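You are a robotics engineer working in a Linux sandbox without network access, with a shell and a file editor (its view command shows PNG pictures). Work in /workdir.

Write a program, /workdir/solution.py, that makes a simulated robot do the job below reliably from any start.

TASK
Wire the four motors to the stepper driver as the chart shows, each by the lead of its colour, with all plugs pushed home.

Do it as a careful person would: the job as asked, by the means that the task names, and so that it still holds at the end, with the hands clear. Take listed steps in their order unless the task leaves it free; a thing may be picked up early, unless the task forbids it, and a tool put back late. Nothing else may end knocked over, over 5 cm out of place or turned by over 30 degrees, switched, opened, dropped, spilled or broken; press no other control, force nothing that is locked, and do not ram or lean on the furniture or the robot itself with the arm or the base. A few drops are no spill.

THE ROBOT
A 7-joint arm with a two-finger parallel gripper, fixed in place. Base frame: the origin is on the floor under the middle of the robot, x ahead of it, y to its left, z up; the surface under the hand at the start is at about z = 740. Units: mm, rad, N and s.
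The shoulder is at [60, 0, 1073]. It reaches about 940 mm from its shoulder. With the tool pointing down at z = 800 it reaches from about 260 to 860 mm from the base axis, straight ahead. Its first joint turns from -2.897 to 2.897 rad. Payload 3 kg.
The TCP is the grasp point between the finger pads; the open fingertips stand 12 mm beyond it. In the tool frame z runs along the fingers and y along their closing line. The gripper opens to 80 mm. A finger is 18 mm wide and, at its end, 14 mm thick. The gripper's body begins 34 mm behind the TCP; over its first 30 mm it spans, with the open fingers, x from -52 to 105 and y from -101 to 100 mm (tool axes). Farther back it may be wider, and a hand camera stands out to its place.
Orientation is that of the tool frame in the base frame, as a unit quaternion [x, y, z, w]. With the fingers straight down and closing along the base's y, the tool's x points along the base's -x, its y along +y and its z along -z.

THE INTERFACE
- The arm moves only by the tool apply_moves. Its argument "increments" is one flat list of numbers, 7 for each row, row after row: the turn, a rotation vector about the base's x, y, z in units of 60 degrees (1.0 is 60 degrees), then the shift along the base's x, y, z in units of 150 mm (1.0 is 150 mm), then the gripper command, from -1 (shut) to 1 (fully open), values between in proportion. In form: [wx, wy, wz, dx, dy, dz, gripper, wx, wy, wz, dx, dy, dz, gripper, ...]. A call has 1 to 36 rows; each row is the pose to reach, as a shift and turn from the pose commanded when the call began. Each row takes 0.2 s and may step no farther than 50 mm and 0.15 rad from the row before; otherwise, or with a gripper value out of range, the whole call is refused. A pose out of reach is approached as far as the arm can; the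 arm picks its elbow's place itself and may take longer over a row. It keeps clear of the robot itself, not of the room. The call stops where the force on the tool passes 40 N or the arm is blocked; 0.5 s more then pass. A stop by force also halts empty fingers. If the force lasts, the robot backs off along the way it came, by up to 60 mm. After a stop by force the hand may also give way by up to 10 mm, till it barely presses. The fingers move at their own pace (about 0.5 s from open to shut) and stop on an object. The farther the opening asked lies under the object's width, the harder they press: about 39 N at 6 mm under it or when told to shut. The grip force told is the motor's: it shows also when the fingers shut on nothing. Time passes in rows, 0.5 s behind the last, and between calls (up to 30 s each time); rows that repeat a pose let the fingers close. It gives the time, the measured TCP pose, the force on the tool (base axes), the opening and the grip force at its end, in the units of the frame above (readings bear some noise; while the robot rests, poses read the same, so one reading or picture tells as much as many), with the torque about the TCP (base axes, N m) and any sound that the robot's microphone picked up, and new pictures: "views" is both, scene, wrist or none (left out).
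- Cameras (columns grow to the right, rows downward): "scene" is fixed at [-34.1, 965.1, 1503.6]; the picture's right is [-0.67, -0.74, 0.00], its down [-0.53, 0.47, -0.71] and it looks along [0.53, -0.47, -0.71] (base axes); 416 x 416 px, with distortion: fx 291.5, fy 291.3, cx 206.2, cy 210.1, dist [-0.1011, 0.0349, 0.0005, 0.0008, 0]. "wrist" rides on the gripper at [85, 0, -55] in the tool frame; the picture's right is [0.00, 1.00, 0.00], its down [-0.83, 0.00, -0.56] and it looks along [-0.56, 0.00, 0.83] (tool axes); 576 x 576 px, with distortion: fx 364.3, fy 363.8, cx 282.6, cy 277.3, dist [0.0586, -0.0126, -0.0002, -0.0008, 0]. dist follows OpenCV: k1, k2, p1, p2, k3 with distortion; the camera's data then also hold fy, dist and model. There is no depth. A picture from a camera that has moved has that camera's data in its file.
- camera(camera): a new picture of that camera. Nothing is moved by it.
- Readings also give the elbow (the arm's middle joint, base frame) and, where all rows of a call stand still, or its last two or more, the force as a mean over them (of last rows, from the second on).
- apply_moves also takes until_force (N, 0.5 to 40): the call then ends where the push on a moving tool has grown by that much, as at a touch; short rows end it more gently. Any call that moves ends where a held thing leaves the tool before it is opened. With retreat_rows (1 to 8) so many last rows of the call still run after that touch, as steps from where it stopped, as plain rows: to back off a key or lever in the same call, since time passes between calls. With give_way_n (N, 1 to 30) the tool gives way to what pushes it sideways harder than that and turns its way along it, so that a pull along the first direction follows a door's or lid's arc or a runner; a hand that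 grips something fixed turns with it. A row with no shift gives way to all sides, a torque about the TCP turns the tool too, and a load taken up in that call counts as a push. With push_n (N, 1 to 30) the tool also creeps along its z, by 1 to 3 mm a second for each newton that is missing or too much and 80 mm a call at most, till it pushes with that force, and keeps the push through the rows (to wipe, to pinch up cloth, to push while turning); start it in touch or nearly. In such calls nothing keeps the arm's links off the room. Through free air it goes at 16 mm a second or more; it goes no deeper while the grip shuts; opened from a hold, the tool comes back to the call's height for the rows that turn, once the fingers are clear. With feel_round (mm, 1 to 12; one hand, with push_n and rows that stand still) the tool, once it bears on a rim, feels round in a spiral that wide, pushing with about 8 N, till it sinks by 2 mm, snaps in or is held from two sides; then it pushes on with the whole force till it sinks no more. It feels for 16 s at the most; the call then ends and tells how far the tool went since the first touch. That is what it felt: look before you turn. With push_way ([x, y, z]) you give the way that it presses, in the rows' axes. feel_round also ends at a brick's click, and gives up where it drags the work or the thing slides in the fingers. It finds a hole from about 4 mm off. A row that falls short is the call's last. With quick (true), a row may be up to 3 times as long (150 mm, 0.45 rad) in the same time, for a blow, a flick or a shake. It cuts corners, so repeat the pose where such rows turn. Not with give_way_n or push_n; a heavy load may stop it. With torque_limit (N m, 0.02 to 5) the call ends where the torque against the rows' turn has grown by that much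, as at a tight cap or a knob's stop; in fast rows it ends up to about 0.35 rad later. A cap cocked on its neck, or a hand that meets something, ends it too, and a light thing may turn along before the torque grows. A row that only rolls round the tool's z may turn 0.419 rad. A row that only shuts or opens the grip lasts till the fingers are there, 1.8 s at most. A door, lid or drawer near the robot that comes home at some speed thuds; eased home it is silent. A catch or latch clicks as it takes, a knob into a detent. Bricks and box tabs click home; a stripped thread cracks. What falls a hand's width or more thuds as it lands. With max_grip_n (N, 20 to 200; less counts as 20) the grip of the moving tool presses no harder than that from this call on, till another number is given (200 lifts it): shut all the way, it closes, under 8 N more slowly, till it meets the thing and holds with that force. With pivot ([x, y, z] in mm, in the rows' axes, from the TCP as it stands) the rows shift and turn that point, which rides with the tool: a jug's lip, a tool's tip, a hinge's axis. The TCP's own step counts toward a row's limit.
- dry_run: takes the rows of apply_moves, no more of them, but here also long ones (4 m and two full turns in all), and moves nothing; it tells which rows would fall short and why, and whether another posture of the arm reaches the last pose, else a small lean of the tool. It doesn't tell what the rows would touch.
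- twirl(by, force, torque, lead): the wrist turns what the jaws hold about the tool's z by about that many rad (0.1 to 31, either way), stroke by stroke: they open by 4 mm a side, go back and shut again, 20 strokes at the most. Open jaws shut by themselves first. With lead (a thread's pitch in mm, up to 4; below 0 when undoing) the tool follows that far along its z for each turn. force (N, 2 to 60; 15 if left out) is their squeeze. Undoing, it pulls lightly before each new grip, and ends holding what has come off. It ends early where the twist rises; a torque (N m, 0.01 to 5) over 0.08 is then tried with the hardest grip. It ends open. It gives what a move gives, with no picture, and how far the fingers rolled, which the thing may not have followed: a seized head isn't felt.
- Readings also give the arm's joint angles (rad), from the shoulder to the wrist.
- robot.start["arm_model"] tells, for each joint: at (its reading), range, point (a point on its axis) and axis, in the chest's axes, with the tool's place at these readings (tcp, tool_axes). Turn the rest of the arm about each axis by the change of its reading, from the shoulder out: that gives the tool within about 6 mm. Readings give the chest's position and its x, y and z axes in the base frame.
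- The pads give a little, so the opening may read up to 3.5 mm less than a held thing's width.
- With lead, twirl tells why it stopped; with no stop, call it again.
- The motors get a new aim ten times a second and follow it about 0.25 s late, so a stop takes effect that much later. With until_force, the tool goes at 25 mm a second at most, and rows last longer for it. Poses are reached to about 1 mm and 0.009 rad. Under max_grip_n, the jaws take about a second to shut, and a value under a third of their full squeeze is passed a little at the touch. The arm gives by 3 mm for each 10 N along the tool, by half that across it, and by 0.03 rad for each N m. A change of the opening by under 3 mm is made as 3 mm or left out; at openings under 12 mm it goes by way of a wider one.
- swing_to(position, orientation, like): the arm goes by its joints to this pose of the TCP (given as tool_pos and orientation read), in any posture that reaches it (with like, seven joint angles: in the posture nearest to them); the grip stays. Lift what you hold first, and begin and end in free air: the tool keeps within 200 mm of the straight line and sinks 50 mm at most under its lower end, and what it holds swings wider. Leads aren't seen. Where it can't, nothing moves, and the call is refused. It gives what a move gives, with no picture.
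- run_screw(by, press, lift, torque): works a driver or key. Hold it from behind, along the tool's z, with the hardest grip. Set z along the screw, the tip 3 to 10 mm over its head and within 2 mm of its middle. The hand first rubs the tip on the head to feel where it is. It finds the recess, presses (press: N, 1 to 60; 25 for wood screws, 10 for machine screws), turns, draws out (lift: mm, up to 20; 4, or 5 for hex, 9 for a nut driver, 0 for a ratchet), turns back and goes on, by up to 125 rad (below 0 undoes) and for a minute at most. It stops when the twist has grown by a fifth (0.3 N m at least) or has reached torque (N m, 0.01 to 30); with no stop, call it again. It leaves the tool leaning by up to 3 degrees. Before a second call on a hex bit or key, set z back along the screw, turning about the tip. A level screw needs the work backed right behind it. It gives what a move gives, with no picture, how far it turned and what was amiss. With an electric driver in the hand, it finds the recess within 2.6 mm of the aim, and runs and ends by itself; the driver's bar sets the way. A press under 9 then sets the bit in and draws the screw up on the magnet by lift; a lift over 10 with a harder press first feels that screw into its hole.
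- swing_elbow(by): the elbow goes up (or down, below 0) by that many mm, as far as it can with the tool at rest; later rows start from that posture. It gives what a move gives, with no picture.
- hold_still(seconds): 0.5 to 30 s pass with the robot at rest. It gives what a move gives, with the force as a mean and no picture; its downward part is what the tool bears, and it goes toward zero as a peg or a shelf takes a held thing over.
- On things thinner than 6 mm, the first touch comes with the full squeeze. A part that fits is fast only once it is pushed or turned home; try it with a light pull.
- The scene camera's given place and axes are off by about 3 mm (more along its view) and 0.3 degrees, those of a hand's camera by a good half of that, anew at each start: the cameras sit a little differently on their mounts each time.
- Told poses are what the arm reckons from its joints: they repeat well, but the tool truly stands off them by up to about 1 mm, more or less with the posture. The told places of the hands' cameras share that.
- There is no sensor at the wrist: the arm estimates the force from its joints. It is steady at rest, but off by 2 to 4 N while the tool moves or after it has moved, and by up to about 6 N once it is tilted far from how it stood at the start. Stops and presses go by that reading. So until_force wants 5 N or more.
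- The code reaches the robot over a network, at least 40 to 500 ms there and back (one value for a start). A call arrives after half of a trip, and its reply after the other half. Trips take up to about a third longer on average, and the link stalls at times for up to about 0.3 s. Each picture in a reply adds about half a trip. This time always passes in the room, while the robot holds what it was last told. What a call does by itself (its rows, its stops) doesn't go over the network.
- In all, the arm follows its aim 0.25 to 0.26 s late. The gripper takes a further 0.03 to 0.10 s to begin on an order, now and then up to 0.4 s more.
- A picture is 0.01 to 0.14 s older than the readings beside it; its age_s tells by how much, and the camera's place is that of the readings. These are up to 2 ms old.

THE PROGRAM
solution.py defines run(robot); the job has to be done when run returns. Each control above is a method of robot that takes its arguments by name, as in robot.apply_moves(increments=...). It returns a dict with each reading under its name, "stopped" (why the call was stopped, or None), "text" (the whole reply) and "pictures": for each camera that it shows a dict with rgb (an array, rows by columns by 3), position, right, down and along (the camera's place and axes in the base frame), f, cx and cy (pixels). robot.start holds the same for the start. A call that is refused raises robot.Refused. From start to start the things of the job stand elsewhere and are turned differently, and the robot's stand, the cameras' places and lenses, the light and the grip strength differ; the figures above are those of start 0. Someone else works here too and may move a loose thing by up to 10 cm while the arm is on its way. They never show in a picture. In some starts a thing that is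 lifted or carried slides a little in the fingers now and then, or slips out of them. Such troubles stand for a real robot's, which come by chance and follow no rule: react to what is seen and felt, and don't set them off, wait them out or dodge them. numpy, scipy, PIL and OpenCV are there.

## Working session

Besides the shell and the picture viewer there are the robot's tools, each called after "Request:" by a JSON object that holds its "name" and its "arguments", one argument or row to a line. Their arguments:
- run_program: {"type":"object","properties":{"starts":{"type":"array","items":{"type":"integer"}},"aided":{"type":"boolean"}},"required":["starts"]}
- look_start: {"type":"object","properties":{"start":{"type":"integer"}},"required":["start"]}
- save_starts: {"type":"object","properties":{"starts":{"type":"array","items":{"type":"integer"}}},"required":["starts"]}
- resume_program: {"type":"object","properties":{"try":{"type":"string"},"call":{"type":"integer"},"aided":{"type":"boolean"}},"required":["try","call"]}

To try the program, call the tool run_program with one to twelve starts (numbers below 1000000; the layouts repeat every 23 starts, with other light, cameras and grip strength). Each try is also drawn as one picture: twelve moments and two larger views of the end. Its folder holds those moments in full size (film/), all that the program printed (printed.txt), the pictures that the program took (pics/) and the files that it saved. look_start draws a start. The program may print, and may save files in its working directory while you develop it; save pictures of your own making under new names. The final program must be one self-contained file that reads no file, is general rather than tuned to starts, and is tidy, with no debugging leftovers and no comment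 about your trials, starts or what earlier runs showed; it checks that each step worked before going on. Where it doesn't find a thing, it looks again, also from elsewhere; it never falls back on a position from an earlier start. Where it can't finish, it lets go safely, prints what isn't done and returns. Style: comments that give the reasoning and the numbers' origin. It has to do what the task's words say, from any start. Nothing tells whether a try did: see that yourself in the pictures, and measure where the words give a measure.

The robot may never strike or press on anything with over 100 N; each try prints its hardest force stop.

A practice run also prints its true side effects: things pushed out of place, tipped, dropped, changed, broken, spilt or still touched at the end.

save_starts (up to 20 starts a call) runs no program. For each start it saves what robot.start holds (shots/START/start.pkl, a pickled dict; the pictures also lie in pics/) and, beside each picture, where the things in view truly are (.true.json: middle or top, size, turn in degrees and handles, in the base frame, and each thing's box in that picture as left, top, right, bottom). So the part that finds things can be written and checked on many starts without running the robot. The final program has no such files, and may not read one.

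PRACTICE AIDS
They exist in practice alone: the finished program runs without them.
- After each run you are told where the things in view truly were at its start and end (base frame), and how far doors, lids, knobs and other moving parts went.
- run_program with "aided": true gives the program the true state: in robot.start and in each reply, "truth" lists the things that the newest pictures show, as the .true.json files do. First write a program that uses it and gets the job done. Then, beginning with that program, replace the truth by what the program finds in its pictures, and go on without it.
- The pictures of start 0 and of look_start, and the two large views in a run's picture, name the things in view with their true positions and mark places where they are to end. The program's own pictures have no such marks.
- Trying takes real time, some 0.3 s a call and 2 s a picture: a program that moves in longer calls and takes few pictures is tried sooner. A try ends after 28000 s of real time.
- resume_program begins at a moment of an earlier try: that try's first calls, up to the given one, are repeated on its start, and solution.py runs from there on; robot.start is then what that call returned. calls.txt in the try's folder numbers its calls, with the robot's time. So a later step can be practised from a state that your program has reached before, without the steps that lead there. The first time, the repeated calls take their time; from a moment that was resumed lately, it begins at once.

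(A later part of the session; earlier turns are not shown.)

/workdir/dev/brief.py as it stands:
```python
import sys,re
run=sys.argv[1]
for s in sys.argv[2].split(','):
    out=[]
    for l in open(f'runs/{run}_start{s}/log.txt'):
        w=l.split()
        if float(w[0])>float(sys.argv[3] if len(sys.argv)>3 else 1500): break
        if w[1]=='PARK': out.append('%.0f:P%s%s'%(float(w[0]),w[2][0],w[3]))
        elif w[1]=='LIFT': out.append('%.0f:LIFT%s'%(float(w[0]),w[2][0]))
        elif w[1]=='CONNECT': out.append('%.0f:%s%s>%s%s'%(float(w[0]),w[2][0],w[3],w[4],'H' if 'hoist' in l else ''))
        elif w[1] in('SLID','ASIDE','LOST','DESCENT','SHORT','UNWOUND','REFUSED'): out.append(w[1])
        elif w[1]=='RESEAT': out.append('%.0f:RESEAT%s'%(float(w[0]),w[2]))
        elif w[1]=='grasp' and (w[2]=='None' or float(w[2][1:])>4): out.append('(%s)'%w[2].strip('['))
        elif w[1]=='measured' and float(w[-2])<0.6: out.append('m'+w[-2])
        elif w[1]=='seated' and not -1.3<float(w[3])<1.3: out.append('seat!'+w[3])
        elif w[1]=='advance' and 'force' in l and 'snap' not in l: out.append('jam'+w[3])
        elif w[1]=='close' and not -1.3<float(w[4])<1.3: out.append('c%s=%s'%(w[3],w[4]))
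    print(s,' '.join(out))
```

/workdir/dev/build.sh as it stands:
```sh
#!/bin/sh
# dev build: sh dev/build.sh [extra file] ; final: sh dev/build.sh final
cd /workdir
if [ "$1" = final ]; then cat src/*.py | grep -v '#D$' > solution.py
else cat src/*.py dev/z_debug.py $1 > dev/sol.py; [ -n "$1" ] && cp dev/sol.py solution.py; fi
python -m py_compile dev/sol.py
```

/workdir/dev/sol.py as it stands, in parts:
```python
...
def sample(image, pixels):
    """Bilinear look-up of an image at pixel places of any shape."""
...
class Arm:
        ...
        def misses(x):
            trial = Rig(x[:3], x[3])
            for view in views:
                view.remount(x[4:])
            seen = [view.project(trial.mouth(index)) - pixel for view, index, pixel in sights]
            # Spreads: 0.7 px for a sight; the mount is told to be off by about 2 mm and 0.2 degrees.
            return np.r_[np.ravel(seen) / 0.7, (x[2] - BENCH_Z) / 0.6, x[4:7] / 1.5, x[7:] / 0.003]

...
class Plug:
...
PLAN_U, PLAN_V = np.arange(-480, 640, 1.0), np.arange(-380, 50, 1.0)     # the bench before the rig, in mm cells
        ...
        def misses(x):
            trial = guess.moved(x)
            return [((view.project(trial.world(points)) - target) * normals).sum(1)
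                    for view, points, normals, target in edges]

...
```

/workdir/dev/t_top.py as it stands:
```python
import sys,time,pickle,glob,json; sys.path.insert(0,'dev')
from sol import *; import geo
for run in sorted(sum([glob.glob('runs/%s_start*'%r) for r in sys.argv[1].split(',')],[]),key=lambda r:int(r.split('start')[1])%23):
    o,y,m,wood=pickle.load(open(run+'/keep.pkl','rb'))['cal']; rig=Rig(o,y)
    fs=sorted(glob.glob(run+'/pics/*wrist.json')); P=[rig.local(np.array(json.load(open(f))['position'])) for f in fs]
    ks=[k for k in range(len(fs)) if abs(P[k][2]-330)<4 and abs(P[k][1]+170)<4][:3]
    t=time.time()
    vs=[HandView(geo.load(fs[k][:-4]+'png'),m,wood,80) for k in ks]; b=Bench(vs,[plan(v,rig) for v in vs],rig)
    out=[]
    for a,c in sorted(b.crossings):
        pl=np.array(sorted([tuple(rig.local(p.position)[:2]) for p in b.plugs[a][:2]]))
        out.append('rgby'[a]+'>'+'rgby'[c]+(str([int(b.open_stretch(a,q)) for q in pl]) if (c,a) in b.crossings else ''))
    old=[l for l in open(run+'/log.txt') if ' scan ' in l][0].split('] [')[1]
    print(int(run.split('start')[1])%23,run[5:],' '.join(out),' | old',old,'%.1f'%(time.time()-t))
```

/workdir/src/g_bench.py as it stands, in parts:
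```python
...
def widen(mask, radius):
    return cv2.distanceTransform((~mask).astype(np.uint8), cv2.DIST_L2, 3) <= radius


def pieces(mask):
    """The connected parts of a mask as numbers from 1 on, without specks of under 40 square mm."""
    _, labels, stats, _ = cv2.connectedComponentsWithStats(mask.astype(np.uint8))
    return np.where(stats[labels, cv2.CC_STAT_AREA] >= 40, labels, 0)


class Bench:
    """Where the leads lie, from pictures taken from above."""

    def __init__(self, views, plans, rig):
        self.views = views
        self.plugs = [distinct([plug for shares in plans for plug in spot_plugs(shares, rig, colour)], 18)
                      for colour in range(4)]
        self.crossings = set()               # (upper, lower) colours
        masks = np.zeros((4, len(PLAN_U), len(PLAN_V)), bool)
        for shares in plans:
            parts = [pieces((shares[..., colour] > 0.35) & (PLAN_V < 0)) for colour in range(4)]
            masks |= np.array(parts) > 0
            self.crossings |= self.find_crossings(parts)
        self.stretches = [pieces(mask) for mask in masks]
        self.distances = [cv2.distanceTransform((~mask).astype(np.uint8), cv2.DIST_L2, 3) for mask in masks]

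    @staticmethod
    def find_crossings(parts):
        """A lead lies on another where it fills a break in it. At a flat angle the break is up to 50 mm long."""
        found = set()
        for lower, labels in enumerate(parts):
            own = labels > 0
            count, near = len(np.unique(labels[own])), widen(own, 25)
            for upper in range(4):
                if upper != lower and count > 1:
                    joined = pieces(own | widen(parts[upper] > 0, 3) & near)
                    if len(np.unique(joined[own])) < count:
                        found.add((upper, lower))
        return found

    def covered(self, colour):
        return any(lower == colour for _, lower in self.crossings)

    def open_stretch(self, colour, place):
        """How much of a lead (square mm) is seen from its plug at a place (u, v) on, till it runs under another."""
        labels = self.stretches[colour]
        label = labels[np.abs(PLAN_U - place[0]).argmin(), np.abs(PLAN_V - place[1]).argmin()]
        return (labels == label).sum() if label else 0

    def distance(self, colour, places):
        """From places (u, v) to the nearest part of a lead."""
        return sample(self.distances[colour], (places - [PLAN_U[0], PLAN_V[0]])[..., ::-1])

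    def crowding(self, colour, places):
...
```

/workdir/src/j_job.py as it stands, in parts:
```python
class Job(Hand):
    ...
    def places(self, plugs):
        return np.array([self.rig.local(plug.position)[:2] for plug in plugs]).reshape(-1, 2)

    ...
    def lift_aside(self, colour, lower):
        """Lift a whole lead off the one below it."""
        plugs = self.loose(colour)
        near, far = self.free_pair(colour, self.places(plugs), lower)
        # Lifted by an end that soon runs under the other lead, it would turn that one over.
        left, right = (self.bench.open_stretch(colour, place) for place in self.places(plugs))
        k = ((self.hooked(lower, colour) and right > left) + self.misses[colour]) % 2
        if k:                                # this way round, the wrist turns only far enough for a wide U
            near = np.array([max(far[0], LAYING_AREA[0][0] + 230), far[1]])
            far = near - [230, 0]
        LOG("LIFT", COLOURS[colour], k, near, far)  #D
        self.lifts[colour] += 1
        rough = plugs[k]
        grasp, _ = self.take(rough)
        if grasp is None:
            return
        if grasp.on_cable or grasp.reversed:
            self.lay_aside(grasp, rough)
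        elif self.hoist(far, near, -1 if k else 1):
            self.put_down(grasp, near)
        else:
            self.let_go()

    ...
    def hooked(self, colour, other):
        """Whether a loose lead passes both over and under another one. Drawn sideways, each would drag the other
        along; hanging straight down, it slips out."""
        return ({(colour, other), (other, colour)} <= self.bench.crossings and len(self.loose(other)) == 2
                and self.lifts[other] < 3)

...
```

View /workdir/dev/a.png

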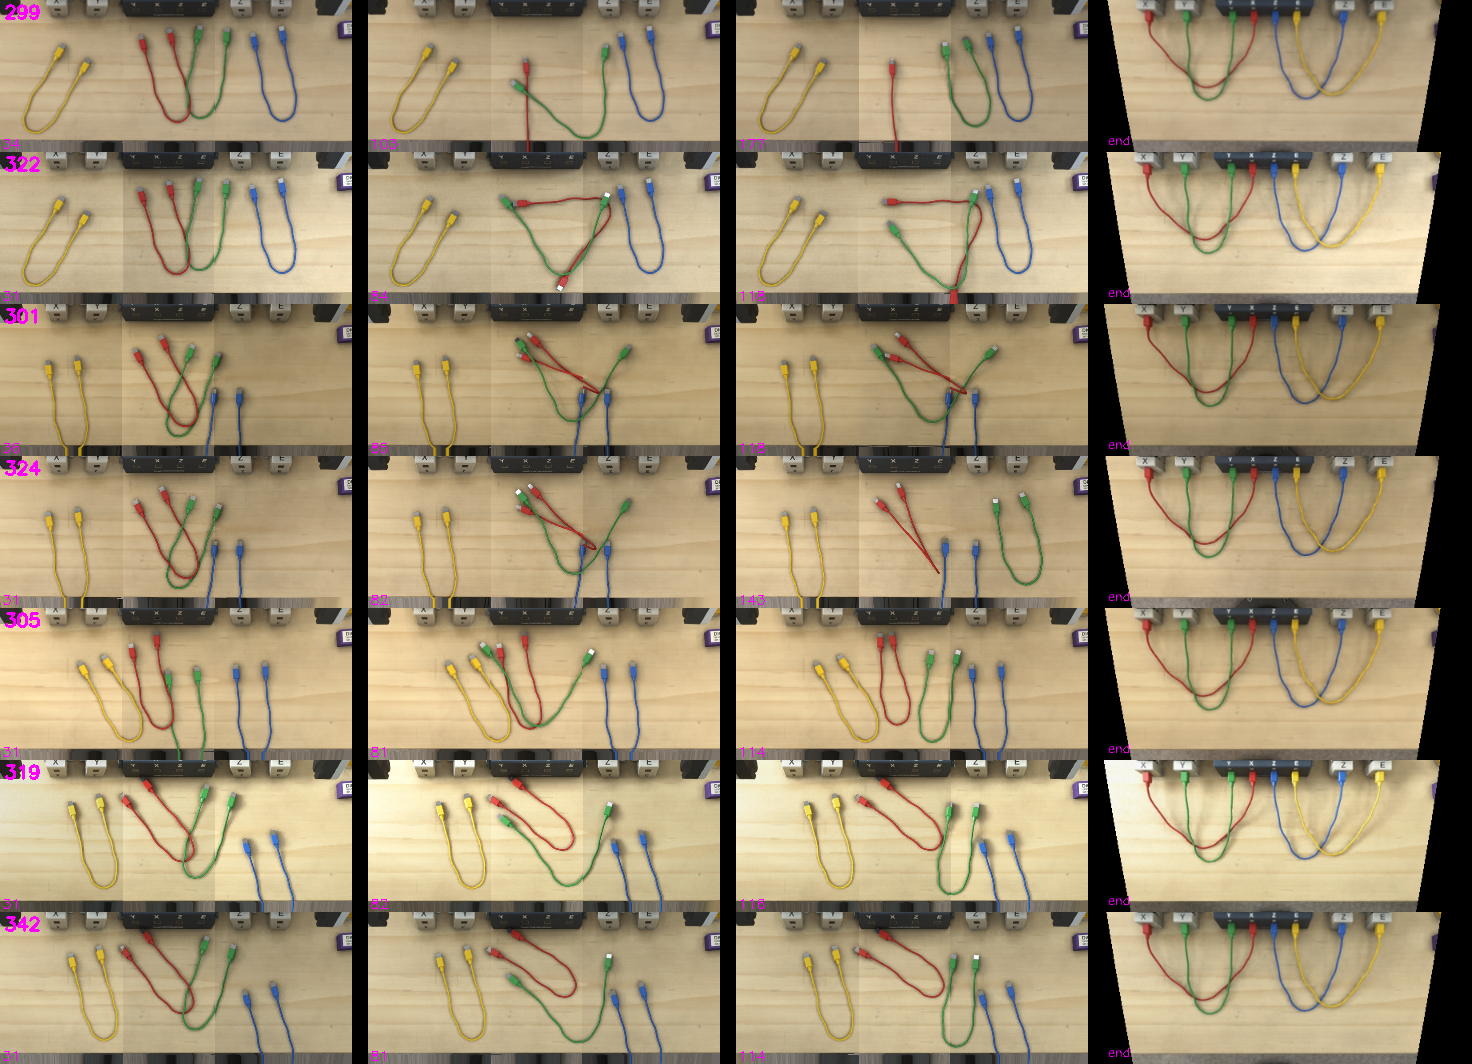

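```bash
cd /workdir && cp dev/src_v5/g_bench.py src/g_bench.py && python - <<'EOF'
def sub(f,a,b):
    s=open(f).read(); assert s.count(a)==1,(f,a,s.count(a)); open(f,'w').write(s.replace(a,b))
sub('src/g_bench.py','''        self.crossings = set()               # (upper, lower) colours
''','''        self.crossings = {}                  # for (upper, lower) colours: the unbroken stretch that lies on top
''')
sub('src/g_bench.py','''            self.crossings |= self.find_crossings(parts)
''','''            self.add_crossings(parts)
''')
sub('src/g_bench.py','''    @staticmethod
    def find_crossings(parts):
        """A lead lies on another where it fills a break in it. At a flat angle the break is up to 50 mm long."""
        found = set()
        for lower, labels in enumerate(parts):
            own = labels > 0
            count, near = len(np.unique(labels[own])), widen(own, 25)
            for upper in range(4):
                if upper != lower and count > 1:
                    joined = pieces(own | widen(parts[upper] > 0, 3) & near)
                    if len(np.unique(joined[own])) < count:
                        found.add((upper, lower))
        return found

''','''    def add_crossings(self, parts):
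        """A lead lies on another where it fills a break in it. At a flat angle the break is up to 50 mm long."""
        stretches = [(colour, labels == k) for colour, labels in enumerate(parts) for k in np.unique(labels)[1:]]
        for lower, labels in enumerate(parts):
            own = labels > 0
            count, near = len(np.unique(labels[own])), widen(own, 25)
            for upper, stretch in stretches:
                if upper != lower and count > 1:
                    joined = pieces(own | widen(stretch, 3) & near)
                    if len(np.unique(joined[own])) < count:
                        self.crossings[upper, lower] = self.crossings.get((upper, lower), False) | stretch

    def on_top(self, upper, lower, places):
        """For plugs at places (u, v): whether most of the lead runs on from there unbroken, over the lower one."""
        stretch = self.crossings[upper, lower].astype(np.float32)
        return (at_places(stretch, places) > 0.5) & (stretch.sum() > (self.distances[upper] == 0).sum() / 2)

''')
sub('src/g_bench.py','''        return sample(self.distances[colour], (places - [PLAN_U[0], PLAN_V[0]])[..., ::-1])
''','''        return at_places(self.distances[colour], places)
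''')
sub('src/g_bench.py','''class Bench:
''','''def at_places(layer, places):
    """A plan's values at places (u, v)."""
    return sample(layer, (places - [PLAN_U[0], PLAN_V[0]])[..., ::-1])


class Bench:
''')
sub('src/j_job.py','''        left, right = (self.bench.open_stretch(colour, place) for place in self.places(plugs))
        k = ((self.hooked(lower, colour) and right > left) + self.misses[colour]) % 2
''','''        k = np.argmax(self.bench.on_top(colour, lower, self.places(plugs))) if self.hooked(lower, colour) else 0
        k = (k + self.misses[colour]) % 2
''')
sub('src/j_job.py','''<= self.bench.crossings and''','''<= set(self.bench.crossings) and''')
sub('dev/t_top.py','''str([int(b.open_stretch(a,q)) for q in pl])''','''str(b.on_top(a,c,pl)*1)''')
EOF
sh dev/build.sh; python dev/t_top.py 024,023,022 | cut -c1-60; awk '$1>590' runs/024_start301/log.txt | cut -c1-170;  awk '$1>360 && $1<400' runs/024_start301/log.txt | cut -c1-170; awk '$1>186 && $1<240' runs/024_start319/log.txt | cut -c1-170
```

```text
0 024_start299 r>g[0 0] g>r[0 0]  | old g>r r>g 2.7
0 024_start322 r>g[0 0] g>r[0 0]  | old g>r r>g 2.3
0 023_start138 r>g[0 0] g>r[0 0]  | old g>r r>g 2.6
0 023_start161 r>g[0 0] g>r[0 0]  | old g>r r>g 2.7
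0 022_start92 r>g[0 0] g>r[0 0]  | old g>r r>g 2.4
0 022_start115 r>g[0 0] g>r[0 0]  | old g>r r>g 2.3
1 024_start300 b>g  | old b>g 2.2
2 024_start301 r>g[1 0] g>r[0 0]  | old r>g g>r 2.1
2 024_start324 r>g[1 0] g>r[0 0]  | old g>r r>g 2.7
2 023_start140 r>g[1 0] g>r[0 0]  | old g>r r>g 2.6
2 023_start163 r>g[1 0] g>r[0 0]  | old g>r r>g 2.5
2 022_start117 r>g[1 0] g>r[0 0]  | old r>g g>r 2.2
2 022_start94 r>g[1 0] g>r[0 0]  | old r>g g>r 2.5
3 024_start302 r>g  | old r>g 2.3
5 024_start304 y>r  | old y>r 2.3
6 024_start305 r>g[0 0] g>r[0 0]  | old g>r r>g 2.3
6 023_start98 r>g[0 0] g>r[0 0]  | old g>r r>g 2.2
12 023_start104 r>y[1 1] y>r[0 0]  | old r>y y>r 2.3
15 024_start337 g>b[0 0] b>g[0 1]  | old g>b b>g 2.2
15 024_start314 g>b[0 0] b>g[0 1]  | old g>b b>g 2.1
15 023_start153 g>b[0 0] b>g[0 1]  | old g>b b>g 2.1
15 022_start130 g>b[0 0] b>g[0 1]  | old g>b b>g 2.2
15 022_start107 g>b[0 0] b>g[0 1]  | old g>b b>g 2.6
18 023_start248 g>b[0 0] b>g[1 1] y>r  | old g>b b>g y>r 1.9
18 023_start202 g>b[0 0] b>g[1 1] y>r  | old g>b b>g y>r 2.1
18 023_start225 g>b[0 0] b>g[1 1] y>r  | old g>b b>g y>r 2.4
18 022_start179 g>b[0 0] b>g[1 1] y>r  | old g>b b>g y>r 2.1
18 022_start133 g>b[0 0] b>g[1 1] y>r  | old g>b b>g y>r 2.0
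18 022_start110 g>b[0 0] b>g[1 1] y>r  | old g>b b>g y>r 2.3
18 022_start156 g>b[0 0] b>g[1 1] y>r  | old g>b b>g y>r 2.0
20 024_start319 r>g[0 0] g>r[0 1]  | old g>r r>g 1.9
20 024_start342 r>g[0 0] g>r[0 1]  | old g>r r>g 2.1
20 023_start158 r>g[0 0] g>r[0 1]  | old g>r r>g 2.2
20 023_start181 r>g[0 0] g>r[0 1]  | old g>r r>g 2.4
20 022_start135 r>g[0 0] g>r[0 1]  | old g>r r>g 2.1
20 022_start112 r>g[0 0] g>r[0 1]  | old g>r r>g 2.0
 595.2 scan 3 [1.08 1.26 0.70 0.74 0.86 0.14 1.19 inf] [g>r y>b] [[y 320 -76 -47]]
 595.2 CONNECT yellow 0 7 
 602.9   measured [320 -75.5 6.79] -46.6 rise -1.22 roll -1.84 score 1.00 1
 602.9   grasp [0.00 back 3.50 tip 2.00 open 30 twist 0.00 True]
 607.0   hover [1.25 0.01 0.10] 1.00
 611.4   shut 14.3 28.9 [-0.43 0.43 -0.81]
 611.4   hold [2.63 0.85 -0.37] 1.32 0.84 114
 616.1   hold [0.39 0.22 -0.06] 0.14 0.94 114
 616.1   mouth [-0.04 0.00 0.01]
 619.2   advance 7.50 7.58 [0.21 -1.34 -0.50]  None
 621.6   advance -5 2.65 [-4.94 -21.7 4.75]  None
 623.1   advance -9 0.36 [-7.16 -28.7 4.97]  None
 627.2   seated 7 8.08 1.00
 627.2   joints [1.01 0.79 -0.69 1.86 0.91 0.67 -1.00]
 640.9   close look 7 7.59 1.00
 642.5   close again 7 7.56 0.94
 642.5 scan 3 [1.03 1.03 0.87 0.64 0.93 0.49 1.11 8.06] [g>r y>b] []
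 642.5 RESEAT 7
 645.8   measured [275 -19.3 31.0] -1.02 rise 3.34 roll -1.56 score 1.00 1
 645.8   grasp [0.00 back 3.50 tip 26.0 open 30 twist 0.00 True]
 649.6   hover [0.26 -0.16 0.01] 1.00
 653.2   shut 14.3 29.2 [-0.40 -0.32 0.23]
 653.2   hold [0.80 0.65 -0.25] 3.94 0.90 108
 654.4   advance 7.50 6.87 [-0.42 -0.14 0.30]  None
 656.8   advance -5 -0.41 [-3.10 -15.1 4.70] snap None
 660.7   seated 7 0.17 1.00
 660.7   joints [1.03 0.81 -0.72 1.83 0.90 0.70 -0.99]
 663.0   close look 7 -0.31 1.00
 663.0   close look 6 -0.32 1.00
 665.3   close look 5 -0.52 1.00
 665.3   close look 4 -0.50 1.00
 667.1   close look 3 -0.34 1.00
 667.1   close look 2 -0.39 1.00
 669.3   close look 1 -0.50 1.00
 669.3   close look 0 -0.53 1.00
 363.1   seated 0 -0.58 1.00
 363.1   joints [1.29 0.65 -0.05 1.87 -0.13 0.45 0.58]
 370.7 scan 3 [0.59 inf inf 0.81 inf inf inf inf] [g>b] [[g 57 -88 -5] [g 135 -91 -5] [b 110 -194 -5] [b 177 -195 0] [y -344 -131 0] [y -283 -165 0]]
 370.7 CONNECT green 0 1 
 375.8   measured [56.1 -88.7 7.51] -5.51 rise -2.30 roll 1.51 score 1.00 1
 375.8   grasp [0.00 back 3.50 tip 2.51 open 30 twist 0.00 True]
 379.8   hover [0.20 0.16 -0.06] 1.00
 384.1   shut 14.3 29.6 [0.07 -0.12 -0.72]
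 384.1   hold [1.04 1.07 -0.54] 1.69 0.87 110
 385.4   LOST 0.00 stopped in row 3: the held thing left the tool; the commanded pose is now the measured one
 385.4   LOST 0.00 stopped in row 3: the held thing left the tool; the commanded pose is now the measured one
 387.9   joints [0.85 0.32 -0.12 2.40 0.13 0.23 -0.07]
 394.8 scan 3 [0.80 inf inf 0.71 inf inf inf inf] [g>b] [[g 53 -87 -5] [g 136 -90 -5] [b 109 -193 0] [b 177 -194 0] [y -346 -129 0] [y -283 -165 0]]
 394.8 CONNECT green 0 1 
 187.0 scan 3 [inf inf inf inf inf inf inf inf] [] [[r -102 -64 60] [r -47 -18 54] [g 113 -89 -12] [g 179 -91 -5] [b 197 -180 18] [b 266 -159 18] [y -339 -130 -5] [y -284
 187.0 CONNECT red 1 3 
 194.9   measured [-46.4 -19.6 6.27] 54.3 rise -0.88 roll -0.50 score 0.98 1
 194.9   grasp [14.6 back 42 tip 0.80 open 31 twist -46.3 False]
 200.5   hover [0.57 -0.38 0.02] 0.82
 203.5   DESCENT stopped [0.90 1.25 3.70] None
 203.5   joints [0.91 0.89 -0.02 1.57 0.02 0.67 -0.04]
 204.8   SHORT [-1.20 -1.90 -4.80] [0.93 0.71 -0.04 1.62 0.04 0.81 -0.05]
 212.4 scan 3 [inf inf inf inf inf inf inf inf] [] [[r -101 -63 54] [r -47 -20 54] [g 111 -89 -5] [g 179 -91 -5] [b 196 -178 18] [b 266 -159 18] [y -340 -131 -5] [y -283 
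 212.4 CONNECT red 1 3 
 220.0   measured [-46.4 -19.7 6.32] 54.4 rise -1.86 roll -1.43 score 0.91 1
 220.0   grasp [15.2 back 57 tip 0.80 open 31 twist -46.6 False]
 225.3   hover [0.46 -0.37 0.04] 0.59
 228.3   DESCENT stopped [0.80 0.55 3.30] None
 228.3   joints [0.92 0.86 -0.04 1.63 0.04 0.64 -0.07]
 237.3 scan 3 [inf inf inf inf inf inf inf inf] [] [[r -101 -63 54] [r -47 -19 54] [g 114 -88 -12] [g 178 -91 -5] [b 196 -180 18] [b 265 -157 18] [y -340 -131 -5] [y -283
 237.3 CONNECT red 0 0 
```

```bash
cd /workdir && rm -rf dev/src_v6 && cp -r src dev/src_v6 && sh dev/build.sh dev/r_none.py
```

```text
(no output)
```

Request:
{"name": "run_program", "arguments": {
  "starts": [306,307,308,309,310,312,313,315,316,318,320,321]
}}

```text
start 306: the program ran to its end; ended at 524 s after 255 calls; force stops 0; side effects: none; picture: runs/025_start306/film.png
truly, at the start (base frame, mm): motor lead middle [354.0, 429.0, 743.0]; lead plug middle [446.0, 519.0, 747.0], turned -62.0 degrees; lead plug middle [479.0, 455.0, 747.0], turned -62.0 degrees; motor lead middle [556.0, 281.0, 743.0]; lead plug middle [556.0, 409.0, 747.0], turned -16.0 degrees; lead plug middle [625.0, 389.0, 747.0], turned -16.0 degrees; motor lead middle [694.0, 172.0, 743.0]; lead plug middle [721.0, 297.0, 747.0], turned -29.0 degrees; lead plug middle [784.0, 262.0, 747.0], turned -29.0 degrees; motor lead middle [202.0, 486.0, 742.0]; lead plug middle [288.0, 580.0, 747.0], turned -59.0 degrees; lead plug middle [325.0, 519.0, 747.0], turned -58.0 degrees
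truly, at the end (base frame, mm): motor lead middle [381.0, 551.0, 756.0]; lead plug middle [368.0, 715.0, 772.0], turned -45.0 degrees; lead plug middle [545.0, 538.0, 772.0], turned -45.0 degrees; motor lead middle [381.0, 532.0, 756.0]; lead plug middle [432.0, 651.0, 772.0], turned -45.0 degrees; lead plug middle [509.0, 573.0, 772.0], turned -45.0 degrees; motor lead middle [553.0, 363.0, 755.0]; lead plug middle [580.0, 503.0, 772.0], turned -45.0 degrees; lead plug middle [693.0, 389.0, 772.0], turned -45.0 degrees; motor lead middle [605.0, 317.0, 756.0]; lead plug middle [615.0, 467.0, 772.0], turned -45.0 degrees; lead plug middle [757.0, 326.0, 772.0], turned -45.0 degrees
All eight plugs are home.

start 307: the program ran to its end; ended at 723 s after 283 calls; force stops 0; side effects: none; picture: runs/025_start307/film.png
truly, at the start (base frame, mm): motor lead middle [291.0, 485.0, 743.0]; lead plug middle [398.0, 548.0, 747.0], turned -82.0 degrees; lead plug middle [422.0, 473.0, 747.0], turned -78.0 degrees; motor lead middle [537.0, 273.0, 743.0]; lead plug middle [527.0, 400.0, 747.0], turned -12.0 degrees; lead plug middle [597.0, 386.0, 747.0], turned -12.0 degrees; motor lead middle [594.0, 220.0, 745.0]; lead plug middle [700.0, 292.0, 747.0], turned -72.0 degrees; lead plug middle [721.0, 223.0, 747.0], turned -72.0 degrees; motor lead middle [205.0, 505.0, 744.0]; lead plug middle [303.0, 586.0, 747.0], turned -70.0 degrees; lead plug middle [333.0, 516.0, 747.0], turned -68.0 degrees
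truly, at the end (base frame, mm): motor lead middle [346.0, 515.0, 755.0]; lead plug middle [333.0, 679.0, 772.0], turned -45.0 degrees; lead plug middle [509.0, 502.0, 772.0], turned -45.0 degrees; motor lead middle [346.0, 496.0, 756.0]; lead plug middle [396.0, 616.0, 772.0], turned -45.0 degrees; lead plug middle [474.0, 538.0, 772.0], turned -45.0 degrees; motor lead middle [518.0, 327.0, 755.0]; lead plug middle [545.0, 467.0, 772.0], turned -45.0 degrees; lead plug middle [658.0, 354.0, 772.0], turned -45.0 degrees; motor lead middle [570.0, 281.0, 756.0]; lead plug middle [580.0, 432.0, 772.0], turned -45.0 degrees; lead plug middle [722.0, 290.0, 772.0], turned -45.0 degrees
All eight plugs are home.

start 308: the program ran to its end; ended at 619 s after 292 calls; force stops 0; side effects: none; picture: runs/025_start308/film.png
truly, at the start (base frame, mm): motor lead middle [363.0, 366.0, 743.0]; lead plug middle [403.0, 487.0, 747.0], turned -35.0 degrees; lead plug middle [462.0, 445.0, 747.0], turned -35.0 degrees; motor lead middle [479.0, 251.0, 743.0]; lead plug middle [522.0, 371.0, 747.0], turned -36.0 degrees; lead plug middle [580.0, 329.0, 747.0], turned -36.0 degrees; motor lead middle [564.0, 126.0, 743.0]; lead plug middle [567.0, 254.0, 747.0], turned -18.0 degrees; lead plug middle [636.0, 232.0, 747.0], turned -18.0 degrees; motor lead middle [203.0, 400.0, 742.0]; lead plug middle [235.0, 523.0, 747.0], turned -31.0 degrees; lead plug middle [297.0, 486.0, 747.0], turned -31.0 degrees
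truly, at the end (base frame, mm): motor lead middle [346.0, 516.0, 756.0]; lead plug middle [332.0, 679.0, 772.0], turned -45.0 degrees; lead plug middle [509.0, 502.0, 772.0], turned -45.0 degrees; motor lead middle [348.0, 494.0, 756.0]; lead plug middle [396.0, 616.0, 772.0], turned -45.0 degrees; lead plug middle [474.0, 538.0, 772.0], turned -45.0 degrees; motor lead middle [518.0, 328.0, 755.0]; lead plug middle [545.0, 467.0, 772.0], turned -45.0 degrees; lead plug middle [658.0, 354.0, 772.0], turned -45.0 degrees; motor lead middle [569.0, 283.0, 755.0]; lead plug middle [580.0, 432.0, 772.0], turned -45.0 degrees; lead plug middle [722.0, 290.0, 772.0], turned -45.0 degrees
All eight plugs are home.

start 309: the program ran to its end; ended at 600 s after 269 calls; force stops 0; side effects: none; picture: runs/025_start309/film.png
truly, at the start (base frame, mm): motor lead middle [247.0, 420.0, 743.0]; lead plug middle [329.0, 518.0, 747.0], turned -56.0 degrees; lead plug middle [369.0, 458.0, 747.0], turned -56.0 degrees; motor lead middle [358.0, 367.0, 743.0]; lead plug middle [437.0, 467.0, 747.0], turned -55.0 degrees; lead plug middle [479.0, 408.0, 747.0], turned -54.0 degrees; motor lead middle [314.0, 230.0, 742.0]; lead plug middle [372.0, 344.0, 747.0], turned -43.0 degrees; lead plug middle [425.0, 294.0, 747.0], turned -43.0 degrees; motor lead middle [108.0, 564.0, 743.0]; lead plug middle [208.0, 643.0, 747.0], turned -68.0 degrees; lead plug middle [235.0, 576.0, 747.0], turned -68.0 degrees; dice pack middle [721.0, 184.0, 749.0], turned -41.0 degrees; badge tin middle [778.0, 240.0, 748.0], turned -55.0 degrees
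truly, at the end (base frame, mm): motor lead middle [240.0, 551.0, 756.0]; lead plug middle [226.0, 715.0, 772.0], turned -45.0 degrees; lead plug middle [403.0, 538.0, 772.0], turned -45.0 degrees; motor lead middle [239.0, 532.0, 756.0]; lead plug middle [290.0, 651.0, 772.0], turned -45.0 degrees; lead plug middle [368.0, 573.0, 772.0], turned -45.0 degrees; motor lead middle [412.0, 363.0, 755.0]; lead plug middle [439.0, 502.0, 772.0], turned -45.0 degrees; lead plug middle [552.0, 389.0, 772.0], turned -45.0 degrees; motor lead middle [463.0, 318.0, 755.0]; lead plug middle [474.0, 467.0, 772.0], turned -45.0 degrees; lead plug middle [616.0, 325.0, 772.0], turned -45.0 degrees
All eight plugs are home.

start 310: the program ran to its end; ended at 525 s after 237 calls; force stops 0; side effects: none; picture: runs/025_start310/film.png
truly, at the start (base frame, mm): motor lead middle [293.0, 299.0, 743.0]; lead plug middle [372.0, 401.0, 747.0], turned -57.0 degrees; lead plug middle [435.0, 293.0, 747.0], turned -80.0 degrees; motor lead middle [412.0, 288.0, 744.0]; lead plug middle [431.0, 407.0, 747.0], turned -34.0 degrees; lead plug middle [521.0, 376.0, 747.0], turned -38.0 degrees; motor lead middle [436.0, 130.0, 743.0]; lead plug middle [470.0, 253.0, 747.0], turned -32.0 degrees; lead plug middle [531.0, 215.0, 747.0], turned -32.0 degrees; motor lead middle [68.0, 470.0, 742.0]; lead plug middle [163.0, 555.0, 747.0], turned -64.0 degrees; lead plug middle [194.0, 490.0, 747.0], turned -64.0 degrees
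truly, at the end (base frame, mm): motor lead middle [275.0, 516.0, 755.0]; lead plug middle [262.0, 679.0, 772.0], turned -44.0 degrees; lead plug middle [438.0, 503.0, 772.0], turned -45.0 degrees; motor lead middle [276.0, 497.0, 755.0]; lead plug middle [326.0, 615.0, 772.0], turned -45.0 degrees; lead plug middle [403.0, 538.0, 772.0], turned -45.0 degrees; motor lead middle [447.0, 328.0, 754.0]; lead plug middle [474.0, 467.0, 772.0], turned -45.0 degrees; lead plug middle [587.0, 354.0, 772.0], turned -45.0 degrees; motor lead middle [498.0, 283.0, 755.0]; lead plug middle [509.0, 432.0, 772.0], turned -45.0 degrees; lead plug middle [651.0, 290.0, 772.0], turned -45.0 degrees
All eight plugs are home.

start 312: the program ran to its end; ended at 614 s after 240 calls; force stops 0; side effects: none; picture: runs/025_start312/film.png
truly, at the start (base frame, mm): motor lead middle [298.0, 473.0, 743.0]; lead plug middle [375.0, 566.0, 747.0], turned -58.0 degrees; lead plug middle [425.0, 513.0, 747.0], turned -63.0 degrees; motor lead middle [337.0, 343.0, 743.0]; lead plug middle [375.0, 465.0, 747.0], turned -34.0 degrees; lead plug middle [435.0, 425.0, 747.0], turned -34.0 degrees; motor lead middle [388.0, 235.0, 743.0]; lead plug middle [460.0, 341.0, 747.0], turned -51.0 degrees; lead plug middle [505.0, 285.0, 747.0], turned -51.0 degrees; motor lead middle [236.0, 549.0, 743.0]; lead plug middle [313.0, 667.0, 747.0], turned -45.0 degrees; lead plug middle [329.0, 603.0, 747.0], turned -32.0 degrees
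truly, at the end (base frame, mm): motor lead middle [275.0, 588.0, 755.0]; lead plug middle [262.0, 750.0, 772.0], turned -45.0 degrees; lead plug middle [439.0, 573.0, 772.0], turned -45.0 degrees; motor lead middle [277.0, 564.0, 756.0]; lead plug middle [325.0, 686.0, 772.0], turned -45.0 degrees; lead plug middle [403.0, 609.0, 772.0], turned -45.0 degrees; motor lead middle [447.0, 398.0, 754.0]; lead plug middle [474.0, 538.0, 772.0], turned -45.0 degrees; lead plug middle [587.0, 425.0, 772.0], turned -45.0 degrees; motor lead middle [498.0, 354.0, 755.0]; lead plug middle [509.0, 503.0, 772.0], turned -45.0 degrees; lead plug middle [651.0, 361.0, 772.0], turned -45.0 degrees
All eight plugs are home.

start 313: the program ran to its end; ended at 509 s after 234 calls; force stops 0; side effects: none; picture: runs/025_start313/film.png
truly, at the start (base frame, mm): motor lead middle [268.0, 445.0, 743.0]; lead plug middle [375.0, 514.0, 747.0], turned -74.0 degrees; lead plug middle [395.0, 445.0, 747.0], turned -74.0 degrees; motor lead middle [443.0, 331.0, 743.0]; lead plug middle [536.0, 418.0, 747.0], turned -63.0 degrees; lead plug middle [569.0, 354.0, 747.0], turned -63.0 degrees; motor lead middle [590.0, 220.0, 743.0]; lead plug middle [670.0, 320.0, 747.0], turned -55.0 degrees; lead plug middle [711.0, 261.0, 747.0], turned -55.0 degrees; motor lead middle [205.0, 593.0, 743.0]; lead plug middle [302.0, 675.0, 747.0], turned -66.0 degrees; lead plug middle [332.0, 610.0, 747.0], turned -66.0 degrees
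truly, at the end (base frame, mm): motor lead middle [310.0, 551.0, 755.0]; lead plug middle [297.0, 715.0, 772.0], turned -45.0 degrees; lead plug middle [474.0, 538.0, 772.0], turned -45.0 degrees; motor lead middle [313.0, 529.0, 755.0]; lead plug middle [361.0, 651.0, 772.0], turned -45.0 degrees; lead plug middle [438.0, 573.0, 772.0], turned -45.0 degrees; motor lead middle [482.0, 363.0, 754.0]; lead plug middle [509.0, 502.0, 772.0], turned -45.0 degrees; lead plug middle [622.0, 389.0, 772.0], turned -45.0 degrees; motor lead middle [534.0, 317.0, 756.0]; lead plug middle [545.0, 467.0, 772.0], turned -45.0 degrees; lead plug middle [686.0, 326.0, 772.0], turned -45.0 degrees
All eight plugs are home.

start 315: the program ran to its end; ended at 426 s after 207 calls; force stops 0; side effects: none; picture: runs/025_start315/film.png
truly, at the start (base frame, mm): motor lead middle [377.0, 295.0, 743.0]; lead plug middle [435.0, 409.0, 747.0], turned -44.0 degrees; lead plug middle [487.0, 359.0, 747.0], turned -44.0 degrees; motor lead middle [470.0, 163.0, 743.0]; lead plug middle [476.0, 291.0, 747.0], turned -19.0 degrees; lead plug middle [544.0, 267.0, 747.0], turned -19.0 degrees; motor lead middle [534.0, 130.0, 745.0]; lead plug middle [609.0, 218.0, 747.0], turned -64.0 degrees; lead plug middle [659.0, 182.0, 747.0], turned -57.0 degrees; motor lead middle [228.0, 525.0, 743.0]; lead plug middle [341.0, 583.0, 747.0], turned -79.0 degrees; lead plug middle [355.0, 513.0, 747.0], turned -79.0 degrees
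truly, at the end (base frame, mm): motor lead middle [345.0, 445.0, 756.0]; lead plug middle [333.0, 608.0, 772.0], turned -45.0 degrees; lead plug middle [509.0, 431.0, 772.0], turned -46.0 degrees; motor lead middle [348.0, 422.0, 756.0]; lead plug middle [396.0, 545.0, 772.0], turned -45.0 degrees; lead plug middle [474.0, 467.0, 772.0], turned -45.0 degrees; motor lead middle [518.0, 257.0, 755.0]; lead plug middle [545.0, 396.0, 772.0], turned -45.0 degrees; lead plug middle [658.0, 283.0, 772.0], turned -45.0 degrees; motor lead middle [569.0, 212.0, 757.0]; lead plug middle [580.0, 361.0, 772.0], turned -45.0 degrees; lead plug middle [722.0, 219.0, 772.0], turned -46.0 degrees
All eight plugs are home.

start 316: the program ran to its end; ended at 553 s after 223 calls; force stops 0; side effects: none; picture: runs/025_start316/film.png
truly, at the start (base frame, mm): motor lead middle [476.0, 377.0, 743.0]; lead plug middle [563.0, 470.0, 747.0], turned -59.0 degrees; lead plug middle [600.0, 408.0, 747.0], turned -59.0 degrees; motor lead middle [572.0, 208.0, 743.0]; lead plug middle [565.0, 335.0, 747.0], turned -13.0 degrees; lead plug middle [635.0, 318.0, 747.0], turned -13.0 degrees; motor lead middle [690.0, 158.0, 743.0]; lead plug middle [693.0, 286.0, 747.0], turned -18.0 degrees; lead plug middle [762.0, 264.0, 747.0], turned -18.0 degrees; motor lead middle [343.0, 500.0, 743.0]; lead plug middle [417.0, 604.0, 747.0], turned -52.0 degrees; lead plug middle [461.0, 547.0, 747.0], turned -52.0 degrees
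truly, at the end (base frame, mm): motor lead middle [452.0, 481.0, 756.0]; lead plug middle [439.0, 644.0, 772.0], turned -45.0 degrees; lead plug middle [616.0, 467.0, 772.0], turned -45.0 degrees; motor lead middle [454.0, 458.0, 756.0]; lead plug middle [502.0, 580.0, 772.0], turned -45.0 degrees; lead plug middle [580.0, 503.0, 772.0], turned -45.0 degrees; motor lead middle [624.0, 292.0, 755.0]; lead plug middle [651.0, 432.0, 772.0], turned -45.0 degrees; lead plug middle [764.0, 319.0, 772.0], turned -45.0 degrees; motor lead middle [675.0, 247.0, 756.0]; lead plug middle [686.0, 396.0, 772.0], turned -45.0 degrees; lead plug middle [828.0, 255.0, 772.0], turned -45.0 degrees
All eight plugs are home.

start 318: the program ran to its end; ended at 545 s after 251 calls; force stops 0; side effects: none; picture: runs/025_start318/film.png
truly, at the start (base frame, mm): motor lead middle [381.0, 419.0, 743.0]; lead plug middle [463.0, 517.0, 747.0], turned -56.0 degrees; lead plug middle [503.0, 457.0, 747.0], turned -56.0 degrees; motor lead middle [544.0, 247.0, 743.0]; lead plug middle [555.0, 373.0, 747.0], turned -23.0 degrees; lead plug middle [622.0, 349.0, 747.0], turned -23.0 degrees; motor lead middle [540.0, 168.0, 745.0]; lead plug middle [632.0, 253.0, 747.0], turned -63.0 degrees; lead plug middle [667.0, 192.0, 747.0], turned -67.0 degrees; motor lead middle [207.0, 498.0, 743.0]; lead plug middle [233.0, 623.0, 747.0], turned -28.0 degrees; lead plug middle [297.0, 589.0, 747.0], turned -28.0 degrees
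truly, at the end (base frame, mm): motor lead middle [345.0, 517.0, 756.0]; lead plug middle [333.0, 679.0, 772.0], turned -44.0 degrees; lead plug middle [509.0, 503.0, 772.0], turned -45.0 degrees; motor lead middle [345.0, 497.0, 756.0]; lead plug middle [396.0, 616.0, 772.0], turned -45.0 degrees; lead plug middle [474.0, 538.0, 772.0], turned -45.0 degrees; motor lead middle [518.0, 328.0, 755.0]; lead plug middle [545.0, 467.0, 772.0], turned -45.0 degrees; lead plug middle [658.0, 354.0, 772.0], turned -45.0 degrees; motor lead middle [569.0, 283.0, 756.0]; lead plug middle [580.0, 432.0, 772.0], turned -45.0 degrees; lead plug middle [722.0, 290.0, 772.0], turned -45.0 degrees
All eight plugs are home.

start 320: the program ran to its end; ended at 531 s after 238 calls; force stops 0; side effects: none; picture: runs/025_start320/film.png
truly, at the start (base frame, mm): motor lead middle [435.0, 397.0, 743.0]; lead plug middle [455.0, 522.0, 747.0], turned -22.0 degrees; lead plug middle [520.0, 493.0, 747.0], turned -29.0 degrees; motor lead middle [532.0, 329.0, 743.0]; lead plug middle [610.0, 429.0, 747.0], turned -55.0 degrees; lead plug middle [652.0, 372.0, 747.0], turned -53.0 degrees; motor lead middle [602.0, 244.0, 743.0]; lead plug middle [686.0, 339.0, 747.0], turned -58.0 degrees; lead plug middle [725.0, 278.0, 747.0], turned -58.0 degrees; motor lead middle [231.0, 567.0, 743.0]; lead plug middle [317.0, 661.0, 747.0], turned -59.0 degrees; lead plug middle [354.0, 600.0, 747.0], turned -59.0 degrees
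truly, at the end (base frame, mm): motor lead middle [380.0, 552.0, 755.0]; lead plug middle [368.0, 715.0, 772.0], turned -44.0 degrees; lead plug middle [544.0, 538.0, 772.0], turned -45.0 degrees; motor lead middle [380.0, 532.0, 756.0]; lead plug middle [431.0, 651.0, 772.0], turned -45.0 degrees; lead plug middle [509.0, 573.0, 772.0], turned -45.0 degrees; motor lead middle [553.0, 363.0, 755.0]; lead plug middle [580.0, 502.0, 772.0], turned -45.0 degrees; lead plug middle [693.0, 389.0, 772.0], turned -45.0 degrees; motor lead middle [604.0, 319.0, 756.0]; lead plug middle [616.0, 467.0, 772.0], turned -45.0 degrees; lead plug middle [757.0, 326.0, 772.0], turned -45.0 degrees
All eight plugs are home.

start 321: the program ran to its end; ended at 554 s after 253 calls; force stops 0; side effects: none; picture: runs/025_start321/film.png
truly, at the start (base frame, mm): motor lead middle [396.0, 464.0, 743.0]; lead plug middle [476.0, 571.0, 747.0], turned -66.0 degrees; lead plug middle [506.0, 505.0, 747.0], turned -66.0 degrees; motor lead middle [585.0, 279.0, 744.0]; lead plug middle [632.0, 397.0, 747.0], turned -41.0 degrees; lead plug middle [686.0, 350.0, 747.0], turned -41.0 degrees; motor lead middle [521.0, 225.0, 743.0]; lead plug middle [628.0, 295.0, 747.0], turned -73.0 degrees; lead plug middle [649.0, 226.0, 747.0], turned -73.0 degrees; motor lead middle [281.0, 436.0, 743.0]; lead plug middle [311.0, 560.0, 747.0], turned -30.0 degrees; lead plug middle [374.0, 523.0, 747.0], turned -30.0 degrees
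truly, at the end (base frame, mm): motor lead middle [424.0, 511.0, 755.0]; lead plug middle [403.0, 679.0, 772.0], turned -45.0 degrees; lead plug middle [580.0, 502.0, 772.0], turned -45.0 degrees; motor lead middle [416.0, 499.0, 756.0]; lead plug middle [467.0, 616.0, 772.0], turned -45.0 degrees; lead plug middle [545.0, 538.0, 772.0], turned -45.0 degrees; motor lead middle [589.0, 328.0, 756.0]; lead plug middle [616.0, 467.0, 772.0], turned -45.0 degrees; lead plug middle [729.0, 354.0, 772.0], turned -45.0 degrees; motor lead middle [640.0, 283.0, 756.0]; lead plug middle [651.0, 432.0, 772.0], turned -45.0 degrees; lead plug middle [792.0, 290.0, 772.0], turned -45.0 degrees
All eight plugs are home.
```

```bash
cd /workdir; python dev/brief.py 025 306,307,308,309,310,312,313,315,316,318,320,321; for r in runs/024_start* runs/025_start*; do echo -n "${r##*start}:$(grep -c 'snap' $r/log.txt) "; done
```

```text
306 28:Py0 58:Py1 88:r0>0 126:r0>3 164:g0>1 201:g0>2 (5.00) ASIDE 236:g0>2 (5.00) ASIDE 272:g0>2 310:b0>4 348:b0>6 388:y0>5H SLID ASIDE 441:y0>5 480:y0>7
307 34:Py0 75:Py1 114:r0>0 SLID ASIDE 162:r1>3 211:r0>0 260:g0>1 307:g0>2 (6.37) ASIDE 347:g0>2 396:b0>4 SLID ASIDE 444:b0>4 492:b0>6 542:y0>5H SLID ASIDE UNWOUND 619:y0>5 666:y0>7
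308 30:Py0 62:Py1 92:r0>0 131:r0>3 seat!1.77 171:RESEAT3 203:RESEAT3 235:g0>1 274:g0>2 314:b0>4 351:b0>6 seat!1.69 c6=1.91 397:y0>5H seat!1.68 c6=2.45 c6=2.45 461:RESEAT6 c6=1.47 498:RESEAT6 534:RESEAT6 570:y0>7 seat!1.98 UNWOUND
309 31:Py0 66:Py1 101:r0>0 SLID ASIDE 140:r0>0 183:r0>3 224:Pb1 255:Pb0 288:g0>1 330:g0>2 (6.37) ASIDE 365:g0>2 406:b0>4 447:b0>6 491:y0>5H 551:y0>7
310 29:LIFTg UNWOUND 92:Py0 124:Py1 156:r0>0 195:r0>3 236:g0>1H seat!-1.34 294:g0>2 333:b0>4 372:b0>6 416:y0>5H 480:y0>7 c1=-1.46
312 33:Py0 73:Py1 112:r0>0 159:r0>3 (5.00) ASIDE 202:r0>3 250:g0>1 296:g0>2 343:b0>4 391:b0>6 438:y0>5H 506:y0>7 SLID ASIDE 558:y0>7
313 30:Py0 64:Py1 96:r0>0 136:r0>3 182:g0>1 222:g0>2 270:b0>4 313:b0>6 360:y0>5H SLID ASIDE 423:y0>5 466:y0>7
315 28:Py0 61:Py1 93:r0>0 131:r0>3 168:g0>1 204:g0>2 242:b0>4 279:b0>6 318:y0>5H UNWOUND 381:y0>7
316 34:Py0 73:Py1 111:r0>0 158:r0>3 (5.00) ASIDE 202:r0>3 248:g0>1 294:g0>2 341:b0>4 386:b0>6 432:y0>5H 499:y0>7
318 30:Py0 63:Py1 95:r0>0 137:r0>3 (6.37) ASIDE 169:r0>3 209:Pb0 239:g0>1 280:g0>2 (6.37) ASIDE 317:g0>2 357:b0>4 397:b0>6 438:y0>5H 497:y0>7
320 31:Py0 66:Py1 99:r0>0 140:r0>3 (5.00) ASIDE 174:r0>3 214:g0>1 256:g0>2 (5.00) ASIDE 289:g0>2 329:b0>4 370:b0>6 419:y0>5H 486:y0>7
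321 30:Py0 63:Py1 95:r0>0 136:r0>3 177:g0>1 218:g0>2 (6.37) ASIDE 250:g0>2 (8.50) ASIDE 289:g0>2 (14.0) ASIDE 326:g0>2 367:b0>4 405:b0>6 447:y0>5H 506:y0>7
299:8 300:8 301:8 302:8 304:8 305:8 314:8 319:8 322:8 324:8 337:8 342:8 306:8 307:8 308:7 309:8 310:8 312:8 313:8 315:8 316:8 318:8 320:8 321:8 
```

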